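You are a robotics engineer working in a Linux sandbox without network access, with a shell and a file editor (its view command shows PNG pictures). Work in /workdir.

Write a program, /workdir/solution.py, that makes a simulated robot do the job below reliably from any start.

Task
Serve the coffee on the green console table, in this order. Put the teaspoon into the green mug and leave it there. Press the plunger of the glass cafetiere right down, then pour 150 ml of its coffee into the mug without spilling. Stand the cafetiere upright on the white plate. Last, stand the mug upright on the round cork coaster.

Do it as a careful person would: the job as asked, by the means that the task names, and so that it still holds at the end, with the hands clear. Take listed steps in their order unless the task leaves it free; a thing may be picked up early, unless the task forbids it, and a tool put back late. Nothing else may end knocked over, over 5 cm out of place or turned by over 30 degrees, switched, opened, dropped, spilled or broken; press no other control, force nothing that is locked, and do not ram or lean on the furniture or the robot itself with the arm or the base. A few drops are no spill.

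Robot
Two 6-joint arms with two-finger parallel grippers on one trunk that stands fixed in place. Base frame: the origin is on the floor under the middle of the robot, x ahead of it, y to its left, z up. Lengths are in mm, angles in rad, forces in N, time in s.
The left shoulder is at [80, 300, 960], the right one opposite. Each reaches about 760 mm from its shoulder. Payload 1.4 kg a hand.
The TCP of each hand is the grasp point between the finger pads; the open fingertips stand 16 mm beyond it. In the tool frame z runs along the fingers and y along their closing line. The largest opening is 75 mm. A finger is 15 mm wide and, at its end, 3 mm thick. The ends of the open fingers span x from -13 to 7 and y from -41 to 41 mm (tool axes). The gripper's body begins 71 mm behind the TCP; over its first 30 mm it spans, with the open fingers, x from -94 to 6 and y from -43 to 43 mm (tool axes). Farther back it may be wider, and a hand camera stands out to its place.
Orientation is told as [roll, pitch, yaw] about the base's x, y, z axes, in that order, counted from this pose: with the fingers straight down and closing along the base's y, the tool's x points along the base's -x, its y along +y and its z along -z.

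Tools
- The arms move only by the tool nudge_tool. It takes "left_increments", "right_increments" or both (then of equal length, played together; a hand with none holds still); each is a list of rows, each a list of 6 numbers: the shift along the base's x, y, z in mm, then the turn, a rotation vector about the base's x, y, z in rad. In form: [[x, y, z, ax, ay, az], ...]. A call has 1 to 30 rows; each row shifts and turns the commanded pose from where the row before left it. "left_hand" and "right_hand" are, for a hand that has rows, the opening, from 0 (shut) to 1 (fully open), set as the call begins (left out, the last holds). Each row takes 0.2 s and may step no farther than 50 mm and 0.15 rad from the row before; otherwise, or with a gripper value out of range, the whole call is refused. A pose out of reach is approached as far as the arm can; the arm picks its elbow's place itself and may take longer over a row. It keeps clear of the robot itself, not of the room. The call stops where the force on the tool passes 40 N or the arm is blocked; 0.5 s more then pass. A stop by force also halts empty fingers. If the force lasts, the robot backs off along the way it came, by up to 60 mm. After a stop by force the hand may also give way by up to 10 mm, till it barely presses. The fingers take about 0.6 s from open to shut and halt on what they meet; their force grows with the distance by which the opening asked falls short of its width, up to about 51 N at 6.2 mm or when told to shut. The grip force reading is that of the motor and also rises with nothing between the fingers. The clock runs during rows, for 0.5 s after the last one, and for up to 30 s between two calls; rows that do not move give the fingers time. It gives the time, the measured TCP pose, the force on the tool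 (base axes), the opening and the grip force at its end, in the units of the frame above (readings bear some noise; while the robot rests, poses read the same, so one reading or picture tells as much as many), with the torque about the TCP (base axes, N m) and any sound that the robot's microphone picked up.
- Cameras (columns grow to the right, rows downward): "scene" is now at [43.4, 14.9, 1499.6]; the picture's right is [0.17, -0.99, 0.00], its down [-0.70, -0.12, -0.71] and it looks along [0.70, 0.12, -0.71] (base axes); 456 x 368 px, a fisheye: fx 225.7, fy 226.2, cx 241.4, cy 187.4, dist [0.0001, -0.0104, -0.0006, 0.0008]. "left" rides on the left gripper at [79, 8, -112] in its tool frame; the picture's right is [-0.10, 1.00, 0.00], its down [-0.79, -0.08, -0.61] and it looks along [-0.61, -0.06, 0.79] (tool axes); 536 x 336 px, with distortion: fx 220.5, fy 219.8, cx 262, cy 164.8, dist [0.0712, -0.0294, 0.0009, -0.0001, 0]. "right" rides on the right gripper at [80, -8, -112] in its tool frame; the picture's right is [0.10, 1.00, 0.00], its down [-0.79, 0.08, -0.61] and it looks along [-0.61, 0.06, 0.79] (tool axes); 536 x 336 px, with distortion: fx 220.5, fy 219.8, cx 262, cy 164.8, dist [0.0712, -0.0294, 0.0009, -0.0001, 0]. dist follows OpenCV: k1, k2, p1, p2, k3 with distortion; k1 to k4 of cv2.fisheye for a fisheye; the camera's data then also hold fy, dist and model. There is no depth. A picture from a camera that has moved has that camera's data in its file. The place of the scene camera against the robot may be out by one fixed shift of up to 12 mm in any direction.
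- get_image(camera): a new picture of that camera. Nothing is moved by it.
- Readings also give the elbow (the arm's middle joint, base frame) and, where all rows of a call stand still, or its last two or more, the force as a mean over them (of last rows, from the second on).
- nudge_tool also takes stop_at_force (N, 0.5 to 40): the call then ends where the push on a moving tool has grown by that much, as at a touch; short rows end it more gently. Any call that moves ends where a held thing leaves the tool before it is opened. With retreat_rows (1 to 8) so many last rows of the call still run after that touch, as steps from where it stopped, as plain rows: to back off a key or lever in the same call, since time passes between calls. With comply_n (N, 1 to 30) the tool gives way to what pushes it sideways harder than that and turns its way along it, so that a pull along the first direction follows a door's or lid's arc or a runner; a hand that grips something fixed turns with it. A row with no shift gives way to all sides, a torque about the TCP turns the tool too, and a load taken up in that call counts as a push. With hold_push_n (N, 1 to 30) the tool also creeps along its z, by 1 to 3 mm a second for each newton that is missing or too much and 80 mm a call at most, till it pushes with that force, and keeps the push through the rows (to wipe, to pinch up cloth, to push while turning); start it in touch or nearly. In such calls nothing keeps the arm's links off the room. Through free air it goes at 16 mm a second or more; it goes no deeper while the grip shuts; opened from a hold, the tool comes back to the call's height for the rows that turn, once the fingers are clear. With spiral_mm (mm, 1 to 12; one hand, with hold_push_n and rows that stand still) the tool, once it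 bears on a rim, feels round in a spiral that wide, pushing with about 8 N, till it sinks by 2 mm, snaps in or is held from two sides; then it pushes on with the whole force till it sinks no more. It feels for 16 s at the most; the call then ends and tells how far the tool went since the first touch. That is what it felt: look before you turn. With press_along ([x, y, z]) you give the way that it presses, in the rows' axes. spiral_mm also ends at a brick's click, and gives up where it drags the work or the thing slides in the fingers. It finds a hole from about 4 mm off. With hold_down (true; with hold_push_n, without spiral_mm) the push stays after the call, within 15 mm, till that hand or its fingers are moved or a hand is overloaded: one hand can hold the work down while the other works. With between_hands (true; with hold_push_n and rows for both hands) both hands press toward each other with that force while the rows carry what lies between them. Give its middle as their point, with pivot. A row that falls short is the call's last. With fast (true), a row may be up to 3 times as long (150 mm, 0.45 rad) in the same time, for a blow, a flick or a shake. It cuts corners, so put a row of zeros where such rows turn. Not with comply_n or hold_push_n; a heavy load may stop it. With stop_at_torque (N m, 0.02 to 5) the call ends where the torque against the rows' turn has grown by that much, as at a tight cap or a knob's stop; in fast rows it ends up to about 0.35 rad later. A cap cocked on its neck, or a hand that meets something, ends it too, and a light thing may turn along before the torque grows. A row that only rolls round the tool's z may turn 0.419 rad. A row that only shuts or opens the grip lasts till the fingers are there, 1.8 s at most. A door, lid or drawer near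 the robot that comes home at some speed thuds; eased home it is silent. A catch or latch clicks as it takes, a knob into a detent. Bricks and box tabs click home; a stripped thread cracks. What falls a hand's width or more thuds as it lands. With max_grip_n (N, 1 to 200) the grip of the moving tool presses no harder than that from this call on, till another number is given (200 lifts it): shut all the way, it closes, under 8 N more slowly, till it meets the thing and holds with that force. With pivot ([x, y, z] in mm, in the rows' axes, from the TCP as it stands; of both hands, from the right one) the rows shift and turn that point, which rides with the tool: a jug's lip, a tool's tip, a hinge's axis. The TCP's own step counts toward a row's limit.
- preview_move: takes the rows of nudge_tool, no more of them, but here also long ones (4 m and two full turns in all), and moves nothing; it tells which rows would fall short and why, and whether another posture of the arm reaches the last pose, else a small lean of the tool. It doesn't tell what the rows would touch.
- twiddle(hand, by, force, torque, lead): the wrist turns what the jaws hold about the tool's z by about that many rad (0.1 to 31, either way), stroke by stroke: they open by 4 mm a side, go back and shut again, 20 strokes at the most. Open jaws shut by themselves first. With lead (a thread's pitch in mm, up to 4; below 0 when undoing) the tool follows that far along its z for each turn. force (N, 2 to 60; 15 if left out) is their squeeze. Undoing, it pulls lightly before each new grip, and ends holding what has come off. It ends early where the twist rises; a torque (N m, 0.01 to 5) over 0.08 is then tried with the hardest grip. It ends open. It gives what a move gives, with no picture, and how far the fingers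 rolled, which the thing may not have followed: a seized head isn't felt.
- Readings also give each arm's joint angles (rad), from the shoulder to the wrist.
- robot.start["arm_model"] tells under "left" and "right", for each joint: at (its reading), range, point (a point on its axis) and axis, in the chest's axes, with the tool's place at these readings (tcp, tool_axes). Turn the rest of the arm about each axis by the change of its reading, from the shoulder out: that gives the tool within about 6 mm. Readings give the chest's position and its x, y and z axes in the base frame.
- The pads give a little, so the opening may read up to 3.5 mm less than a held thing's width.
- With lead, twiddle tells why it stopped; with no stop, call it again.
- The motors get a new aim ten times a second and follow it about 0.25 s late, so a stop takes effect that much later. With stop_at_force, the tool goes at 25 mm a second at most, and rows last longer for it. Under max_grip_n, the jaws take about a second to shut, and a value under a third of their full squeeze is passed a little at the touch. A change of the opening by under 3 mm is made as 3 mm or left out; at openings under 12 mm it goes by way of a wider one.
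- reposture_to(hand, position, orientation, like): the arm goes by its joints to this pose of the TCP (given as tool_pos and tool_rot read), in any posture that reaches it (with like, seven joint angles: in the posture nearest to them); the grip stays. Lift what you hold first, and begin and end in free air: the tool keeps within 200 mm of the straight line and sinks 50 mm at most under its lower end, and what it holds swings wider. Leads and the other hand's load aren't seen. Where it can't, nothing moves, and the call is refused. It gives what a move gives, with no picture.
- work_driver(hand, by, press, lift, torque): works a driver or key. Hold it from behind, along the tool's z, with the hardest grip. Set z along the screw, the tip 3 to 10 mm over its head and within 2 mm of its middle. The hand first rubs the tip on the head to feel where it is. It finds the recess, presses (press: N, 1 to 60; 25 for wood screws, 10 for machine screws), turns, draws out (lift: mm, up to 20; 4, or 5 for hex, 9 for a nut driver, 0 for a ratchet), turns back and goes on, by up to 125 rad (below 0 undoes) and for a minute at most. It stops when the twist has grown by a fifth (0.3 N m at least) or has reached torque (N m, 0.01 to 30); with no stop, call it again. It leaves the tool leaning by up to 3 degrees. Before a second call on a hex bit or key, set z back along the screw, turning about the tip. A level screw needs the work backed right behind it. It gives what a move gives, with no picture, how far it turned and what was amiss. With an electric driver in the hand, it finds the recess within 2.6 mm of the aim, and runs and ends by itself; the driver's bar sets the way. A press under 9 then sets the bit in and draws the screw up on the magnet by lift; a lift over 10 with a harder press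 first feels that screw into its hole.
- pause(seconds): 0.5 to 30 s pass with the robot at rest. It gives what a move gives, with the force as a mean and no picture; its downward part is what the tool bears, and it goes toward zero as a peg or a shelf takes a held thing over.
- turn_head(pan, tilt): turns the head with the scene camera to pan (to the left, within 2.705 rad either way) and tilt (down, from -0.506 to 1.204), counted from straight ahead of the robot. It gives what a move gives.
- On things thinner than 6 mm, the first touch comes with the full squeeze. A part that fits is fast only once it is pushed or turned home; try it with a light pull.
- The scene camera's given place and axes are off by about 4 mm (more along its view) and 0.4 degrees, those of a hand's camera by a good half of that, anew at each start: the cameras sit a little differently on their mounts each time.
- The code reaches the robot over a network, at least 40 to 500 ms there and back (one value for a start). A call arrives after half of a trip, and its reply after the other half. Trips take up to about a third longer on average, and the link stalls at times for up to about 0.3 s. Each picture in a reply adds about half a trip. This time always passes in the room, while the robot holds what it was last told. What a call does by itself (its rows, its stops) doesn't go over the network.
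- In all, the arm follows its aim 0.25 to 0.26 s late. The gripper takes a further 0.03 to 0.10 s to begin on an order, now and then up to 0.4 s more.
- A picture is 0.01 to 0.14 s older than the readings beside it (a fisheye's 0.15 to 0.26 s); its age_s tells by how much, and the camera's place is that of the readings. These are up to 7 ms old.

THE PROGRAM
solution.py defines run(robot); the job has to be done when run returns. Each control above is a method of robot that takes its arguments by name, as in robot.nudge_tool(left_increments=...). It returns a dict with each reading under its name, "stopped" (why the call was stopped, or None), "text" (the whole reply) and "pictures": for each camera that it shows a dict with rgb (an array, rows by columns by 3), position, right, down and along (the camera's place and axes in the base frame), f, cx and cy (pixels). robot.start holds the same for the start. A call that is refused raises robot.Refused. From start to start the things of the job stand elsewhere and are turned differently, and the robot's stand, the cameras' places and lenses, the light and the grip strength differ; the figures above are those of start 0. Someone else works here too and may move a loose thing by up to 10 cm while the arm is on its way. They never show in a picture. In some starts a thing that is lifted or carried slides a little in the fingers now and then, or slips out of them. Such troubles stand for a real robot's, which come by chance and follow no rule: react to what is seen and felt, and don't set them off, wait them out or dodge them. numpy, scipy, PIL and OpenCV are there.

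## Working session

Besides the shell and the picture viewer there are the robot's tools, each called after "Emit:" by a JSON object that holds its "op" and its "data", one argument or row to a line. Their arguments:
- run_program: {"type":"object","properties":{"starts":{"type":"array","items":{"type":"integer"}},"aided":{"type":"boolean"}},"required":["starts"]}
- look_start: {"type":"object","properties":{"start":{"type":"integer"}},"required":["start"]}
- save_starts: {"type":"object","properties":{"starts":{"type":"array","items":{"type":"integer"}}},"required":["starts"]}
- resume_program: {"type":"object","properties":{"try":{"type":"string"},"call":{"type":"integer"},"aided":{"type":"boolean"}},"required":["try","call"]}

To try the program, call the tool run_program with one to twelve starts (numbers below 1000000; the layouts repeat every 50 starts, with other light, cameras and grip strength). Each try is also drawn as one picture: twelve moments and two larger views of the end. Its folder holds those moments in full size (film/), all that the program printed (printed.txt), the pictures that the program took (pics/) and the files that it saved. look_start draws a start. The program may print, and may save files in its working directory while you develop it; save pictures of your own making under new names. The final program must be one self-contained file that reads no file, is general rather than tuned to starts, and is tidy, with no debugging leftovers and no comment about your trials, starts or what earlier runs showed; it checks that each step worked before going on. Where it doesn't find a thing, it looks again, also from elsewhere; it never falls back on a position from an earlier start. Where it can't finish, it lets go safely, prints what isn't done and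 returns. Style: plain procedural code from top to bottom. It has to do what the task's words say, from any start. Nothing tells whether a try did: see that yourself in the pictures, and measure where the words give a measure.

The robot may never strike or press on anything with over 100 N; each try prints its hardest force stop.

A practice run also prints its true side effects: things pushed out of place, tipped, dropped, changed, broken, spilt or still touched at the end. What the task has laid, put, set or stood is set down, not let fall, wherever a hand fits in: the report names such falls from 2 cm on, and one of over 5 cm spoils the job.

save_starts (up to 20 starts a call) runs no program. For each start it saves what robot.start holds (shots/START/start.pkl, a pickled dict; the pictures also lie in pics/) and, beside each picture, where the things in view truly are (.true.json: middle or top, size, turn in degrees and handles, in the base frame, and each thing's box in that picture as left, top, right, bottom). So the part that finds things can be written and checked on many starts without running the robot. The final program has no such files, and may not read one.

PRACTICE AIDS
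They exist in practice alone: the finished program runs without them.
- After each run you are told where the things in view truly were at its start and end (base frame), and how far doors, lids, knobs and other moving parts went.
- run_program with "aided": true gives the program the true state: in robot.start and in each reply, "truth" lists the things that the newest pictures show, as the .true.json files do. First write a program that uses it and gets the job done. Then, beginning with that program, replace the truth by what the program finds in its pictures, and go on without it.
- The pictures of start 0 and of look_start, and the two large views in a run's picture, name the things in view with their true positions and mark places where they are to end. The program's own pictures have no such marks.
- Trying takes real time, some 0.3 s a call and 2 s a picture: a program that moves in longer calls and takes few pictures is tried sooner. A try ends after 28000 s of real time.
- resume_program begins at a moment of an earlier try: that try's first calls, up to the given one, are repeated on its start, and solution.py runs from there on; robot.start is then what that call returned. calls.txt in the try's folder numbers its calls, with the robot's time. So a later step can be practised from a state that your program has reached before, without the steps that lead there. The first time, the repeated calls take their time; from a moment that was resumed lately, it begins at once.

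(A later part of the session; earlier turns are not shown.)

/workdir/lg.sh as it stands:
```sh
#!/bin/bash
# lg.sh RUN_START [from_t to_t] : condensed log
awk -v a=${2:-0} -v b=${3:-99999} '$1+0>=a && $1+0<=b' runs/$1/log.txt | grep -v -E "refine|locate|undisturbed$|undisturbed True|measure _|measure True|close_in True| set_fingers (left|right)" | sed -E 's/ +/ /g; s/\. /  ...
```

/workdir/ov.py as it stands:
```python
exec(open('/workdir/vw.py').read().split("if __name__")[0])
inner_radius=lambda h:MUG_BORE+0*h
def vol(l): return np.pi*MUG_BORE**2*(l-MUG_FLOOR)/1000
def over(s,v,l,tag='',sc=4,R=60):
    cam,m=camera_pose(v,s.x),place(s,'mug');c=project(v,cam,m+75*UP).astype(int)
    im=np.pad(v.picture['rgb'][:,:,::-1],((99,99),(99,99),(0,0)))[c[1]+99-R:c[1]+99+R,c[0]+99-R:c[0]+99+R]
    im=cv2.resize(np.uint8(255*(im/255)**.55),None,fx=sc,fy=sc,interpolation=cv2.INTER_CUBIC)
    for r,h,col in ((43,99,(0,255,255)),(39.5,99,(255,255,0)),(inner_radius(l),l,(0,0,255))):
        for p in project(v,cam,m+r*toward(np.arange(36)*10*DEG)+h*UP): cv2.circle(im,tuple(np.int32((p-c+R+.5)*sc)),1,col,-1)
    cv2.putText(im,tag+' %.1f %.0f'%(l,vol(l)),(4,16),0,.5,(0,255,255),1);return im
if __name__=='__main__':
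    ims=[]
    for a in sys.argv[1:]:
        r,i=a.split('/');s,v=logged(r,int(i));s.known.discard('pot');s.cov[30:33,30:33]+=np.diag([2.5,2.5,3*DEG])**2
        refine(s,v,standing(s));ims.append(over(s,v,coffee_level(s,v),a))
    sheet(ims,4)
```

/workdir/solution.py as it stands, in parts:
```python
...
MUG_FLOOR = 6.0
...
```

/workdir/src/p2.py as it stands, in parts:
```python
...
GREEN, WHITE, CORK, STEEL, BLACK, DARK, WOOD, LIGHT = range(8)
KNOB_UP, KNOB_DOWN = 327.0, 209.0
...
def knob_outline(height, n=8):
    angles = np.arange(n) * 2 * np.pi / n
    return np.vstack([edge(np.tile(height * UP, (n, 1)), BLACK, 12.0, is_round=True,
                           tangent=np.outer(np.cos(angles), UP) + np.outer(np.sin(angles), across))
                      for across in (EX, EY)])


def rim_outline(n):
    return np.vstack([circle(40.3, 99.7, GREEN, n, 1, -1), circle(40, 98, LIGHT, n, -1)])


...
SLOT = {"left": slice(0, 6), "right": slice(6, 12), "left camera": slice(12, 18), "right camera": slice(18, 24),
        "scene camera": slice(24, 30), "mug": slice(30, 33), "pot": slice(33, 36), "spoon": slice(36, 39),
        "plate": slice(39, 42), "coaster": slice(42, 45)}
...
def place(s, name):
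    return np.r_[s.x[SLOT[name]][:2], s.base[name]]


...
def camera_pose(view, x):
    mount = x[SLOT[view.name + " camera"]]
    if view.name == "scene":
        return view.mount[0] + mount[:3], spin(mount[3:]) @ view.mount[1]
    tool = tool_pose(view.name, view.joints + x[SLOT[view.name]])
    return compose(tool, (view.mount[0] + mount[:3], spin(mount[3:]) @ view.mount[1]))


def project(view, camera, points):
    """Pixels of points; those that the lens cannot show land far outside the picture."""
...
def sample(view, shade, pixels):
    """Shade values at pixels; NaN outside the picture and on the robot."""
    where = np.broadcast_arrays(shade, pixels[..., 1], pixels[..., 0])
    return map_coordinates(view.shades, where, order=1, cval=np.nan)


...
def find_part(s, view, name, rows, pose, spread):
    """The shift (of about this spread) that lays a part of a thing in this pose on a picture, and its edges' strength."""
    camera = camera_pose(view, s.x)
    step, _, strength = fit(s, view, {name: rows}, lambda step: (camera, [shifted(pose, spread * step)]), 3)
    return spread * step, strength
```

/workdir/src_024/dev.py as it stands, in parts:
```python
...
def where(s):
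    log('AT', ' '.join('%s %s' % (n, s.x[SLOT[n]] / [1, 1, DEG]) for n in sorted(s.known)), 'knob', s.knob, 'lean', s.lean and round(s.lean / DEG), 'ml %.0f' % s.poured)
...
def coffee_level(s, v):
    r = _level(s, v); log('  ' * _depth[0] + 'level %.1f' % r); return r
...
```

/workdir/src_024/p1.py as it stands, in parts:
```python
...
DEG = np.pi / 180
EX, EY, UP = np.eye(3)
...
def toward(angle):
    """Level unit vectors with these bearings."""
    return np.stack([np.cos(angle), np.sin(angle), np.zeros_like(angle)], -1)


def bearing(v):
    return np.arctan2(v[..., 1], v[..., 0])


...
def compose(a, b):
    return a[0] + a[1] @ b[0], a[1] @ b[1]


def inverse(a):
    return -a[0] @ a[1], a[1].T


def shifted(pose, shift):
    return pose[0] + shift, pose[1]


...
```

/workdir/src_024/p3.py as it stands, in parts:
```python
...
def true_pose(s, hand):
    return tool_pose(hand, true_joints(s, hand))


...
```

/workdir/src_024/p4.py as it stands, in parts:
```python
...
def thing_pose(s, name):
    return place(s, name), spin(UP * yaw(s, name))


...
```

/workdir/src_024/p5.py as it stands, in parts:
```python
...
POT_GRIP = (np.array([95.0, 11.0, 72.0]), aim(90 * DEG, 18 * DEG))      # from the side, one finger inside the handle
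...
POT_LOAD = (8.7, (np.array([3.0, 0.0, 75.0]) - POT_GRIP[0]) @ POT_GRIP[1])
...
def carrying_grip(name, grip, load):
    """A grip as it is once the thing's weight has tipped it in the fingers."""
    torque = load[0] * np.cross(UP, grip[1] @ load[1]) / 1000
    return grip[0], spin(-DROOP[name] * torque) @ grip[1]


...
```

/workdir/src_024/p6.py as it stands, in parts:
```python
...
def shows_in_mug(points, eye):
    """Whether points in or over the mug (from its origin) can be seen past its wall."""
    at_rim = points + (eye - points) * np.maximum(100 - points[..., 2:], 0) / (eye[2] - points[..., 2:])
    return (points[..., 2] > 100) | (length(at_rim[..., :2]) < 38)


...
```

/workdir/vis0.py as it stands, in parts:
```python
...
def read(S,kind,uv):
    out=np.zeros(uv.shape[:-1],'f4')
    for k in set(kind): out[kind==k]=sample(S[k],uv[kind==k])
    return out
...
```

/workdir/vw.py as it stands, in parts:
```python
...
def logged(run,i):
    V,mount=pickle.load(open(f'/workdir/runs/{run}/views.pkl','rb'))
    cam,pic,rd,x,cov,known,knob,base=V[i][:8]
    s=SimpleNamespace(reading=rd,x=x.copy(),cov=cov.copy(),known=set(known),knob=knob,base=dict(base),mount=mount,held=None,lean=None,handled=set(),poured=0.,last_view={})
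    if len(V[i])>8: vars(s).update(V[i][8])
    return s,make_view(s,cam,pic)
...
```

View /workdir/v/a.png

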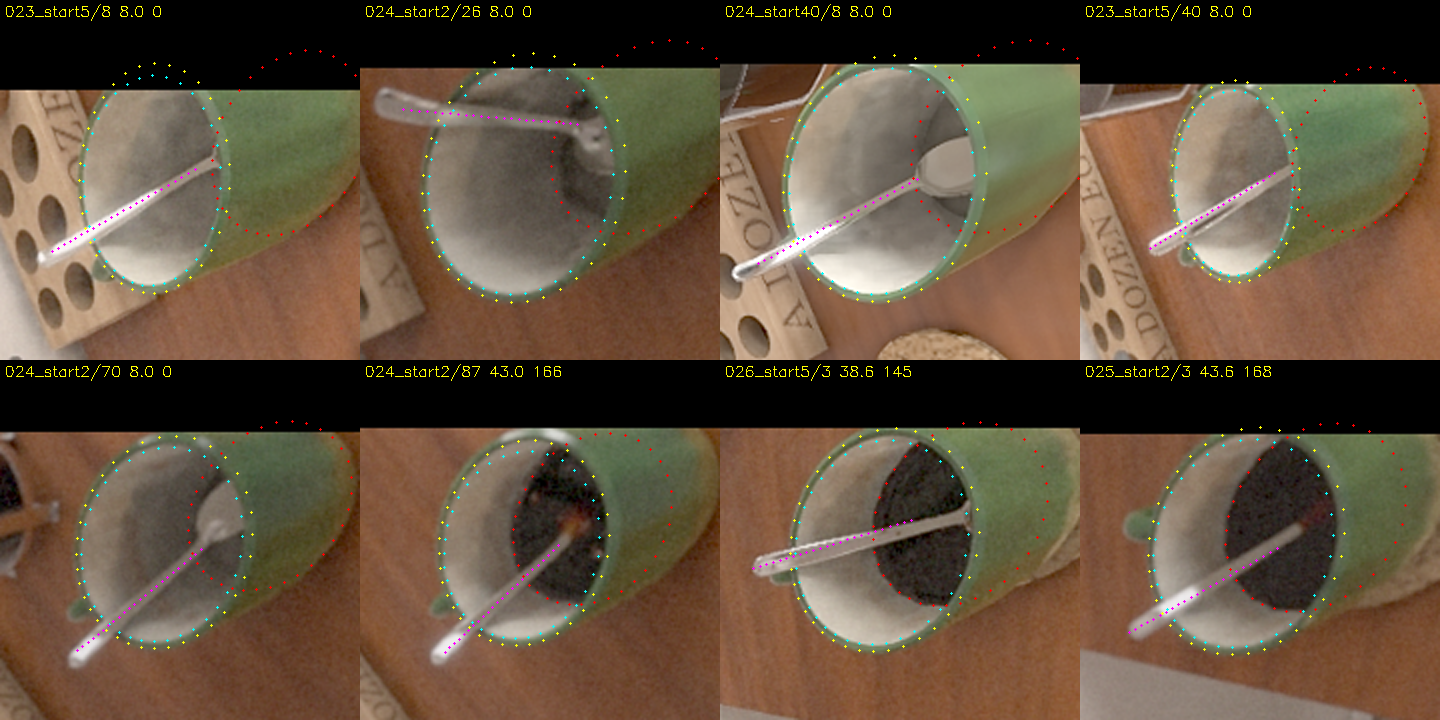

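```bash
cd /workdir && cat > t6.py <<'E'
exec(open('/workdir/ov.py').read().split('\nif __name__')[0])
held=carrying_grip('pot',POT_GRIP,POT_LOAD)
for r,ii in (('023_start5',range(40,55)),('024_start2',range(70,88))):
  for i in ii:
    s,v=logged(r,i);s.known.discard('pot');s.known.discard('spoon')
    if v.name!='left': continue
    sh,st=find_part(s,v,'mug',rim_outline(48),thing_pose(s,'mug'),4.)
    fr=compose(true_pose(s,'right'),inverse(held))
    k,ks=find_part(s,v,'knob',knob_outline(KNOB_DOWN,16),shifted(fr,sh),8.)
    s.x[SLOT['mug']][:2]+=sh[:2];s.base['mug']+=sh[2]
    l=coffee_level(s,v)
    print(r,i,'t %.1f tilt %.1f'%(s.reading['time'],np.arccos(fr[1][2,2])/DEG),'rim',sh.round(0),'%.2f'%st,'knob',k.round(0),'%.2f'%ks,'ml %.0f'%vol(l))
E
export OMP_NUM_THREADS=1 OPENBLAS_NUM_THREADS=1; python t6.py
```

```text
023_start5 40 t 212.2 tilt 1.2 rim [-0. -2.  4.] 0.61 knob [0. 0. 0.] 0.00 ml 0
023_start5 41 t 219.7 tilt 44.5 rim [-2.  0.  2.] 0.61 knob [-0. -1. -3.] 0.57 ml 0
023_start5 42 t 221.4 tilt 48.4 rim [-2.  0.  2.] 0.58 knob [ 0. -1. -3.] 0.48 ml 0
023_start5 43 t 223.1 tilt 49.7 rim [-2.  1.  2.] 0.59 knob [-0. -2. -2.] 0.63 ml 0
023_start5 44 t 224.9 tilt 53.4 rim [-3.  0.  3.] 0.60 knob [-1. -1. -2.] 0.77 ml 0
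023_start5 45 t 226.8 tilt 54.7 rim [-3.  1.  3.] 0.60 knob [-0. -2. -2.] 0.82 ml 0
023_start5 46 t 228.6 tilt 58.2 rim [-3.  0.  3.] 0.60 knob [-0. -2. -1.] 0.79 ml 0
023_start5 47 t 230.3 tilt 59.5 rim [-3.  1.  3.] 0.60 knob [-0. -2. -1.] 0.79 ml 0
023_start5 48 t 232.1 tilt 63.5 rim [-2.  1.  2.] 0.57 knob [-0. -2. -0.] 0.71 ml 0
023_start5 49 t 233.8 tilt 64.3 rim [-2.  1.  2.] 0.59 knob [ 1. -3. -0.] 0.68 ml 0
023_start5 50 t 235.6 tilt 67.1 rim [-3.  1.  2.] 0.59 knob [-0. -3.  1.] 0.78 ml 52
023_start5 51 t 237.5 tilt 70.8 rim [-2.  1.  2.] 0.53 knob [-0. -3.  1.] 0.69 ml 124
023_start5 52 t 239.8 tilt 44.3 rim [-3. -0.  3.] 0.56 knob [-0.  0. -3.] 0.49 ml 156
023_start5 54 t 248.3 tilt 0.3 rim [-0.  1.  2.] 0.59 knob [0. 0. 0.] 0.00 ml 151
024_start2 70 t 348.6 tilt 1.8 rim [-3.  0.  2.] 0.49 knob [-1. -2.  2.] 0.18 ml 0
024_start2 71 t 355.4 tilt 44.8 rim [-2.  0.  3.] 0.52 knob [ 1. -3.  2.] 0.57 ml 0
024_start2 72 t 356.5 tilt 47.9 rim [-2. -0.  3.] 0.52 knob [ 1. -4.  3.] 0.58 ml 0
024_start2 73 t 357.7 tilt 49.3 rim [-2. -0.  3.] 0.54 knob [ 1. -4.  3.] 0.61 ml 0
024_start2 74 t 358.8 tilt 53.1 rim [-2.  0.  3.] 0.56 knob [ 1. -5.  4.] 0.58 ml 0
024_start2 75 t 360.0 tilt 54.2 rim [-2. -0.  3.] 0.55 knob [ 1. -5.  4.] 0.60 ml 0
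024_start2 76 t 361.2 tilt 58.3 rim [-2. -0.  3.] 0.56 knob [ 2. -6.  4.] 0.61 ml 0
024_start2 77 t 362.4 tilt 59.5 rim [-2.  0.  4.] 0.54 knob [ 2. -6.  4.] 0.59 ml 0
024_start2 78 t 363.5 tilt 62.1 rim [-2. -0.  3.] 0.54 knob [ 2. -6.  5.] 0.57 ml 0
024_start2 79 t 364.7 tilt 64.3 rim [-1. -0.  3.] 0.50 knob [ 1. -7.  5.] 0.53 ml 0
024_start2 80 t 365.8 tilt 67.3 rim [-2. -1.  2.] 0.55 knob [ 3. -6.  7.] 0.58 ml 12
024_start2 81 t 367.0 tilt 69.6 rim [-0. -0.  2.] 0.47 knob [ 2. -7.  7.] 0.53 ml 71
024_start2 82 t 368.2 tilt 70.5 rim [-1. -2.  2.] 0.51 knob [ 3. -6.  7.] 0.55 ml 125
024_start2 83 t 369.4 tilt 70.6 rim [-0. -1.  3.] 0.50 knob [ 2. -6.  6.] 0.55 ml 139
024_start2 84 t 370.5 tilt 71.9 rim [ 0. -0.  2.] 0.47 knob [ 1. -7.  7.] 0.49 ml 158
024_start2 85 t 372.3 tilt 44.4 rim [-2. -2.  2.] 0.53 knob [-1. -2.  5.] 0.56 ml 183
024_start2 87 t 379.4 tilt 0.2 rim [ 0. -1.  3.] 0.54 knob [0. 0. 0.] 0.00 ml 167
```

```bash
cd /workdir && ./lg.sh 024_start2 346 392 | grep -v -E "pic|coffee_in|level"
```

```text
 348.6  l 25 <[495 119 1150] h-56 p36 r-90> err [0.3 1.6 0.2] [-0.3 -0 0] lag 5 F [-1.2,1.3,-0.5] gap 0.0 45.3 w0.0 
 354.6  r 26 <[496 -106 1089] h-18 p13 r-44> err [-2 0.4 -5.1] [-0.4 1.4 0] lag 62 F [-5.5,-6.3,-11.3] gap 11.5 59.0 w8.7 
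 355.4  r 1 <[496 -106 1089] h-18 p13 r-44> err [0.7 2 0.6] [0.2 -0.2 0.1] lag 66 F [7.5,7.0,-5.6] gap 11.5 59.1 w9.2 
 355.4 fill_mug <[95 11 72] h91 p18 r2> -1.66
 356.5  r 2 <[496 -105 1094] h-18 p13 r-47> err [-0.1 0.7 0.1] [-0.3 0.3 -0.3] lag 60 F [-4.1,-5.4,-11.1] gap 11.5 59.0 w9.2 
 357.7  r 2 <[496 -103 1100] h-19 p12 r-49> err [1.5 2.4 1.5] [0.7 -0.6 -0.2] lag 62 F [-3.0,-3.6,-10.9] gap 11.5 58.9 w9.2 
 358.8  r 2 <[497 -101 1105] h-19 p12 r-52> err [0 -0.1 -1.5] [-0.6 0.5 -0.4] lag 58 F [-4.5,-4.9,-11.1] gap 11.5 59.0 w9.2 
 360.0  r 2 <[497 -98 1111] h-20 p11 r-54> err [2.1 2.2 5.1] [0.7 -1 -0.4] lag 55 F [0.6,1.7,-6.4] gap 11.5 59.0 w9.2 
 361.2  r 2 <[497 -96 1116] h-20 p10 r-57> err [-0.4 -0.7 -2.2] [-0.7 0.8 -0.2] lag 56 F [-5.2,-4.3,-12.3] gap 11.5 59.4 w9.2 
 362.4  r 2 <[497 -93 1121] h-21 p10 r-59> err [0.1 1.2 1.2] [0.5 -0.1 -0.4] lag 56 F [-3.4,-4.6,-9.9] gap 11.5 58.9 w9.2 
 363.5  r 2 <[498 -89 1126] h-21 p9 r-62> err [0.4 1.8 0.9] [0.4 -0.2 -0.6] lag 55 F [-3.4,-5.1,-10.3] gap 11.5 59.0 w9.2 
 364.7  r 2 <[498 -86 1131] h-21 p8 r-64> err [1.2 2 2.9] [0.7 -0.4 -0.7] lag 52 F [-4.3,-4.5,-10.3] gap 11.5 58.9 w9.2 
 365.8  r 2 <[498 -82 1135] h-22 p7 r-67> err [-0.1 -0.3 1.5] [0.2 -0.2 -0.4] lag 42 F [-0.9,-1.1,-6.1] gap 11.5 58.8 w9.0 
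 367.0  r 2 <[499 -78 1139] h-22 p7 r-69> err [0.6 0.7 0.3] [0.4 0.1 -0.5] lag 50 F [-4.3,-5.9,-12.5] gap 11.5 59.3 w8.8 
 368.2  r 2 <[499 -76 1141] h-22 p6 r-70> err [-0.4 -0.2 3.9] [0.4 -0.5 -0.6] lag 47 F [3.4,3.8,-4.1] gap 11.5 59.3 w8.4 
 369.4  r 2 <[499 -76 1141] h-22 p6 r-70> err [0.3 0.7 2.3] [0.3 -0.5 -0.3] lag 45 F [1.3,2.8,-6.3] gap 11.5 58.9 w8.0 
 370.5  r 2 <[499 -76 1141] h-22 p6 r-70> err [-0.6 -0.2 -0.3] [-0.9 0.7 -0.1] lag 44 F [-0.6,-1.2,-8.4] gap 11.5 59.1 w7.9 
 370.5 -> fill_mug 1.24
 372.3  r 5 <[496 -107 1089] h-18 p13 r-44> err [3.6 2.1 -3] [0.6 -0.3 0.1] lag 58 F [5.9,8.9,-5.7] gap 11.5 59.0 w7.7 
 373.2  r 1 <[496 -107 1089] h-18 p13 r-44> err [-0.7 0.1 -3.2] [-0.9 0.6 -0.1] lag 58 F [3.6,4.2,-7.1] gap 11.5 59.0 w8.0 
 373.2 stand_pot_on_plate <[95 11 72] h91 p18 r2> [490.5 -41.6 -1.7] _
 377.9  r 20 <[624 -366 1020] h51 p18 r2> err [-1.8 -1.8 3.9] [-1.1 -1 0.6] lag 42 F [-12.1,7.3,-11.0] gap 11.5 58.9 w8.0 
 378.6  r 1 <[624 -366 1020] h51 p18 r2> err [-0.3 0.7 3.3] [-0.2 -0.4 0.2] lag 37 F [7.4,-5.7,-3.4] gap 11.5 58.7 w8.1 
 379.4  r 1 <[624 -366 1020] h51 p18 r2> err [0 0.4 0.9] [0.1 -0.2 0.1] lag 37 F [0.2,-1.7,-4.8] gap 11.5 58.8 w7.8 
 379.4 set_down right <[95 11 72] h90 p18 r0> <[95 11 72] h91 p18 r2> [543.9 -313.8 -0.7]
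 382.5  r 11 <[624 -366 990] h50 p18 r0> err [0.3 0 3.2] [1.2 0.5 -0.1] lag 3 F [4.6,-2.4,2.9] gap 11.5 59.1 w0.0 
 382.5 let_go right 41.00 [17.9 -0 -94.1]
 383.2  r 1 <[624 -366 990] h50 p18 r0> err [0.3 0 3.2] [1.2 0.5 -0.1] lag 3 F [5.0,-2.5,2.7] gap 11.5 59.2 w0.0 
 384.6 -> set_fingers 40.60
 386.6  r 7 <[563 -439 1002] h50 p18 r0> err [1.4 -3 -1.3] [-0.8 -0.4 -0.4] lag 2 F [-5.0,7.4,-1.7] gap 40.6 0.0 w0.0 
 386.6 -> pour_coffee True
 386.6 travel left <[310 410 1100] h-25 p38 r0> gap=0
```

```bash
cd /workdir && cat > sim1.py <<'E'
import numpy as np
def sim(rng,G,K,S,MX,p,T):
    on=rng.uniform(55,66);slope=rng.uniform(15,21);V=0;th=45;prev=0;n=0;flow=0;tau=rng.uniform(1.3,2.6);stuck=0;hist=[0,0]
    def adv(t,a,b):
        nonlocal V,flow
        for k in range(int(t/0.05)):
            th=a+(b-a)*min(1,k*.05/.8);ex=max(0,slope*(th-on)-V);flow=ex/tau*(ex/50)**(p-1);V+=flow*.05
    real=th
    while n<90:
        n+=1;m=V+rng.normal()*(2.0+.25*flow) if V>35 else 0
        adv(0.35,real,real)
        gain=max(0,(m-hist[-2])/2);hist.append(m);miss=150-m
        if miss<1+S*gain: break
        th+=np.clip((miss-K*gain)/G,0.0,MX);new=max(real,th+rng.normal()*.2);adv(T-.35,real,new);real=new
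    adv(0.5,real,real-8);return V,n
for G,K,S,MX in ((30,1.4,.5,1.2),(40,1.4,.5,1.2),(50,1.4,.5,1.2),(50,1,.5,1.2),(60,1,.3,1.3),(60,0,.3,1.3),(80,0,.3,1.4),(70,0,.4,1.5)):
    o=''
    for p in (1,2):
        rng=np.random.default_rng(0);r=np.array([sim(rng,G,K,S,MX,p,1.7) for _ in range(300)])
        o+='  p%d mean %.1f sd %.1f min %.0f max %.0f n %.0f'%(p,r[:,0].mean(),r[:,0].std(),r[:,0].min(),r[:,0].max(),r[:,1].mean())
    print(G,K,S,MX,o)
E
python sim1.py
```

```text
30 1.4 0.5 1.2   p1 mean 147.5 sd 3.5 min 129 max 157 n 26  p2 mean 147.3 sd 3.7 min 134 max 156 n 26
40 1.4 0.5 1.2   p1 mean 147.3 sd 3.6 min 135 max 155 n 27  p2 mean 147.6 sd 3.3 min 138 max 156 n 27
50 1.4 0.5 1.2   p1 mean 147.9 sd 2.6 min 139 max 157 n 28  p2 mean 147.4 sd 3.1 min 137 max 154 n 28
50 1 0.5 1.2   p1 mean 147.8 sd 3.0 min 136 max 155 n 27  p2 mean 147.5 sd 3.2 min 137 max 155 n 27
60 1 0.3 1.3   p1 mean 148.6 sd 2.3 min 140 max 155 n 27  p2 mean 148.7 sd 2.4 min 140 max 155 n 27
60 0 0.3 1.3   p1 mean 149.9 sd 4.0 min 133 max 160 n 22  p2 mean 149.9 sd 3.8 min 134 max 159 n 23
80 0 0.3 1.4   p1 mean 148.7 sd 2.9 min 138 max 156 n 24  p2 mean 149.3 sd 3.1 min 140 max 159 n 24
70 0 0.4 1.5   p1 mean 148.6 sd 3.6 min 135 max 157 n 21  p2 mean 148.6 sd 3.4 min 138 max 157 n 21
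```

```bash
cd /workdir && W=150 ./lg.sh 024_start2 0 165 | grep -E "AT|pick_spoon|relay|dip_spoon|travel|spoon_into" | head -50; W=150 ./lg.sh 024_start14 0 75 | grep -v pic | head -60
```

```text
 3.3 travel left <[310 410 1100] h-25 p38 r0> gap=0
 6.9 travel right <[310 -410 1100] h25 p38 r-0> gap=0
 11.5 AT coaster [633.1 306.8 -2] mug [569.1 125.8 -109.1] plate [535.2 -314 3.8] pot [626.3 -101.7 66.4] spoon [525 -57.3 48.3] knob 327.0 lean None 
 11.5 spoon_into_mug
 11.5 relay_spoon
 11.5 pick_spoon right <[-83 2 17] h-31 p78 r-31>
 11.5 travel right <[443 -143 973] h18 p78 r-31> 26.00
 35.8 -> pick_spoon True
 35.8 travel right <[489 -111 959] h49 p78 r-31>
 46.7 -> spoon_into_mug False
 46.7 travel right <[310 -410 1100] h25 p38 r-0> gap=0
 55.1 AT coaster [635.9 308 -1.9] mug [572.8 125.8 -108.3] plate [541.5 -314.4 3.6] pot [632.1 -101.9 67] spoon [506.7 -29.4 78.7] knob 327.0 lean Non
 55.1 spoon_into_mug
 55.1 relay_spoon
 55.1 pick_spoon right <[-83 2 17] h-31 p78 r-31>
 55.1 travel right <[479 -145 973] h48 p78 r-31> 26.00
 71.9 -> pick_spoon True
 71.9 travel right <[464 -111 959] h49 p78 r-31>
 83.2 -> spoon_into_mug False
 83.2 travel right <[310 -410 1100] h25 p38 r-0> gap=0
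 90.6 AT coaster [636.9 308.7 -1.9] mug [573.8 126.1 -108.2] plate [542.5 -314.4 3.3] pot [633.8 -101.5 67] spoon [479.3 -26.9 79.8] knob 327.0 lean N
 90.6 spoon_into_mug
 90.6 relay_spoon
 90.6 pick_spoon right <[-83 2 17] h-31 p78 r-31>
 90.6 travel right <[454 -143 973] h49 p78 r-31> 26.00
 106.1 -> pick_spoon True
 106.1 travel right <[489 -146 959] h49 p78 r-31>
 116.6 -> spoon_into_mug False
 116.6 travel right <[310 -410 1100] h25 p38 r-0> gap=0
 124.2 AT coaster [637.5 309.1 -1.9] mug [574.3 126.3 -108.1] plate [542.8 -314.3 3] pot [634.2 -101.5 67] spoon [504.2 -60.2 79.7] knob 327.0 lean No
 124.2 spoon_into_mug
 124.2 pick_spoon right <[-92 0 16] h-0 p70 r180>
 124.2 travel right <[490 -135 987] h80 p70 r180> 26.00
 138.4 -> pick_spoon True
 138.4 dip_spoon right <[-92 0 16] h-0 p70 r180>
 138.4 travel right <[582 89 1143] h55 p8 r20>
 153.1 -> dip_spoon True
 153.1 travel right <[310 -410 1100] h25 p38 r-0> gap=0
 159.4 travel left <[575 157 1118] h-36 p36 r-90> 0
 164.8 -> spoon_into_mug True
 164.8 travel left <[310 410 1100] h-25 p38 r0> gap=0
 1.6  l 5 <[291 299 1020] h0 p72 r-0> err [0.9 -0.5 0.2] [0.3 -0.2 0.1] lag 4 F [0.5,1.2,-2.3] gap 75.0 0.0 w0.0 
 3.4  r 5 <[291 -298 1020] h-0 p72 r0> err [-0.4 -0.1 1.3] [0.1 -0 -0.2] lag 3 F [-2.4,-1.7,-2.8] gap 75.0 0.1 w0.0 
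 3.4 travel left <[310 410 1100] h-25 p38 r0> gap=0
 7.0  l 14 <[310 410 1100] h-25 p38 r-0> err [0.3 1.5 -0.1] [0.1 0.2 -0.1] lag 1 F [0.3,0.2,1.1] gap 0.0 41.5 w0.0 
 7.0 travel right <[310 -410 1100] h25 p38 r-0> gap=0
 10.4  r 14 <[310 -410 1100] h25 p38 r0> err [0.1 -0.8 -1.8] [-0 0.3 -0.5] lag 3 F [0.3,0.7,-0.5] gap 0.0 36.4 w0.0 
 11.8 AT coaster [617.9 271.2 2] mug [625.5 47.2 154.4] plate [563.4 -342.9 1.6] pot [684.3 -103.4 173.2] spoon [494.8 -18.2 -88.2] knob 327.0 lean No
 11.8 SNAP 1 calls 8
 11.8 spoon_into_mug
 11.8 close_in left spoon <[-92 0 16] h-0 p70 r180> _ 26.00
 11.8 travel left <[492 58 987] h-88 p70 r180> 26.00
 31.2  l 32 <[492 58 987] h-88 p70 r180> err [-1.9 0.7 1] [0.4 0.1 -0.2] lag 4 F [-6.8,2.5,-2.9] gap 26.0 0.1 w0.0 
 33.8  l 4 <[492 75 944] h-88 p70 r180> err [-0.2 0.1 -3.4] [-0 0.2 0.2] lag 5 F [10.1,-2.8,2.3] gap 26.0 0.1 w0.0 
 34.7  l 1 <[492 75 944] h-88 p70 r180> err [-0.8 0.6 -2.2] [0.1 0.3 -0.1] lag 10 F [-3.1,0.2,-2.7] gap 26.0 0.1 w0.0 
 36.6  l 6 <[492 75 918] h-88 p70 r180> err [-0.6 -0.7 8.5] [-1.6 0.6 0.2] lag 13 F [6.2,-1.3,6.6] gap 25.7 0.1 w0.0 
 38.0 -> set_fingers 7.40
 39.5  l 4 <[492 75 953] h-88 p70 r180> err [-1.4 0.8 -2.8] [0.3 0.3 0.1] lag 9 F [0.4,1.0,-2.7] gap 7.4 54.0 w0.0 
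 39.5 dip_spoon left <[-92 0 16] h-0 p70 r180>
 39.5 travel left <[630 77 1147] h-39 p16 r-20>
 43.8  l 31 <[630 77 1147] h-39 p16 r-20> err [-183.9 60.2 66] [-9.8 21.8 6.6] lag 0 F [0.9,0.4,0.3] gap 0.0 41.7 w0.0 stopped in row 15 (left hand): 
 43.8 -> travel stopped in row 15 (left hand): the held thing left the tool; the commanded pose is now the measured one
 43.8 let_go left 26.00 [-15 0 -70]
 45.3  l 1 <[446 138 1213] h-41 p27 r-43> err [0.1 0 0] [-0.1 -0 -0.1] lag 0 F [-0.3,-1.8,0.4] gap 0.0 40.9 w0.0 
 46.7 -> set_fingers 26.00
 48.4  l 5 <[410 183 1254] h-41 p27 r-43> err [-1.4 0.7 2] [0.1 -0.5 0.1] lag 4 F [-1.0,-1.2,-3.8] gap 26.0 0.0 w0.0 
 48.4 -> dip_spoon True
 48.4 travel left <[310 410 1100] h-25 p38 r0> gap=0
 53.1  l 20 <[310 410 1100] h-25 p38 r-0> err [-1.6 -0.2 -0.3] [-0.2 0 0.2] lag 3 F [2.1,1.7,2.6] gap 0.0 41.6 w0.0 
 53.1 travel left <[616 76 1118] h-16 p36 r-90> 0
 59.9  l 30 <[616 76 1118] h-16 p36 r-90> err [-0.1 -0.2 3.7] [-0.1 -0.5 0.2] lag 4 F [-8.1,4.9,-6.2] gap 0.0 41.5 w0.0 
 59.9 -> spoon_into_mug False
 59.9 travel left <[310 410 1100] h-25 p38 r0> gap=0
 66.9  l 30 <[310 410 1100] h-25 p38 r-0> err [-0.9 -0.1 -1.4] [-0.4 0.3 0.1] lag 3 F [1.3,0.2,2.7] gap 0.0 41.2 w0.0 
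 66.9 travel left <[320 270 1170] h-12 p40 r0>
 72.5  l 13 <[320 270 1170] h-12 p40 r-0> err [-1.3 1.4 2.3] [-0.1 -0.4 -0.1] lag 5 F [-0.4,2.7,-2.6] gap 0.0 41.7 w0.0 
 72.5 travel right <[320 -270 1170] h12 p40 r-0>
```

```bash
cd /workdir && cat > t7.py <<'E'
exec(open('/workdir/ov.py').read().split('\nif __name__')[0])
for r,ii in (('023_start5',[8,40,44,48,49,50,51,52,54]),('024_start2',[26,70,75,79,80,81,82,83,84,85,87]),('024_start40',[8])):
  for i in ii:
    s,v=logged(r,i);s.known.discard('pot');s.known.discard('spoon')
    sh,st=find_part(s,v,'mug',rim_outline(48),thing_pose(s,'mug'),4.)
    camera, mug = camera_pose(v, s.x), place(s, "mug")+sh
    heights = np.arange(MUG_FLOOR - 4, 85, 0.5)[:, None]
    spokes = toward(bearing(mug - camera[0]) + np.linspace(-45, 45, 31) * DEG)
    points = MUG_BORE * spokes + heights[..., None] * UP
    light = np.where(shows_in_mug(points, camera[0] - mug), sample(v, LIGHT, project(v, camera, mug + points)), np.nan)
    rises = np.ma.masked_invalid(light[12:] - light[:-12])
    rise = np.where(rises.count(1) > 10, np.ma.median(rises, 1).filled(0), 0);k=np.argmax(rise)
    print(r,i,'lowest %.0f'%heights[6:-6,0][np.argmax(rises.count(1)>10)],'peak %.2f at %.1f'%(rise[k],heights[k+6,0]),'below %.2f above %.2f top %.2f'%(np.nanmedian(light[k]),np.nanmedian(light[k+12]),np.nanmedian(light[-1])))
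E
export OMP_NUM_THREADS=1 OPENBLAS_NUM_THREADS=1; python t7.py
```

```text
023_start5 8 lowest 12 peak 0.14 at 46.5 below -1.13 above -1.01 top -0.47
023_start5 40 lowest 18 peak 0.19 at 76.5 below -0.66 above -0.53 top -0.46
023_start5 44 lowest 18 peak 0.19 at 74.0 below -0.98 above -0.85 top -0.70
023_start5 48 lowest 19 peak 0.20 at 77.5 below -1.04 above -0.87 top -0.76
023_start5 49 lowest 19 peak 0.17 at 75.5 below -0.89 above -0.79 top -0.67
023_start5 50 lowest 19 peak 0.32 at 19.0 below -1.66 above -1.36 top -0.75
023_start5 51 lowest 20 peak 0.58 at 35.0 below -1.85 above -1.30 top -0.73
023_start5 52 lowest 20 peak 0.67 at 41.0 below -1.87 above -1.21 top -0.68
023_start5 54 lowest 20 peak 0.62 at 40.5 below -1.70 above -1.06 top -0.42
024_start2 26 lowest 7 peak 0.18 at 73.5 below -0.81 above -0.63 top -0.45
024_start2 70 lowest 7 peak 0.20 at 71.5 below -0.97 above -0.74 top -0.57
024_start2 75 lowest 7 peak 0.19 at 72.5 below -1.01 above -0.79 top -0.65
024_start2 79 lowest 7 peak 0.18 at 69.0 below -1.12 above -0.95 top -0.71
024_start2 80 lowest 7 peak 0.53 at 11.0 below -2.13 above -1.57 top -0.74
024_start2 81 lowest 7 peak 0.51 at 23.0 below -2.08 above -1.61 top -0.78
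024_start2 82 lowest 7 peak 0.59 at 34.5 below -2.03 above -1.47 top -0.72
024_start2 83 lowest 7 peak 0.51 at 37.5 below -1.94 above -1.42 top -0.65
024_start2 84 lowest 7 peak 0.55 at 41.5 below -1.96 above -1.38 top -0.67
024_start2 85 lowest 7 peak 0.60 at 46.5 below -2.07 above -1.40 top -0.69
024_start2 87 lowest 7 peak 0.64 at 42.5 below -2.07 above -1.38 top -0.52
024_start40 8 lowest 7 peak 0.16 at 49.0 below -1.02 above -0.88 top -0.35
```

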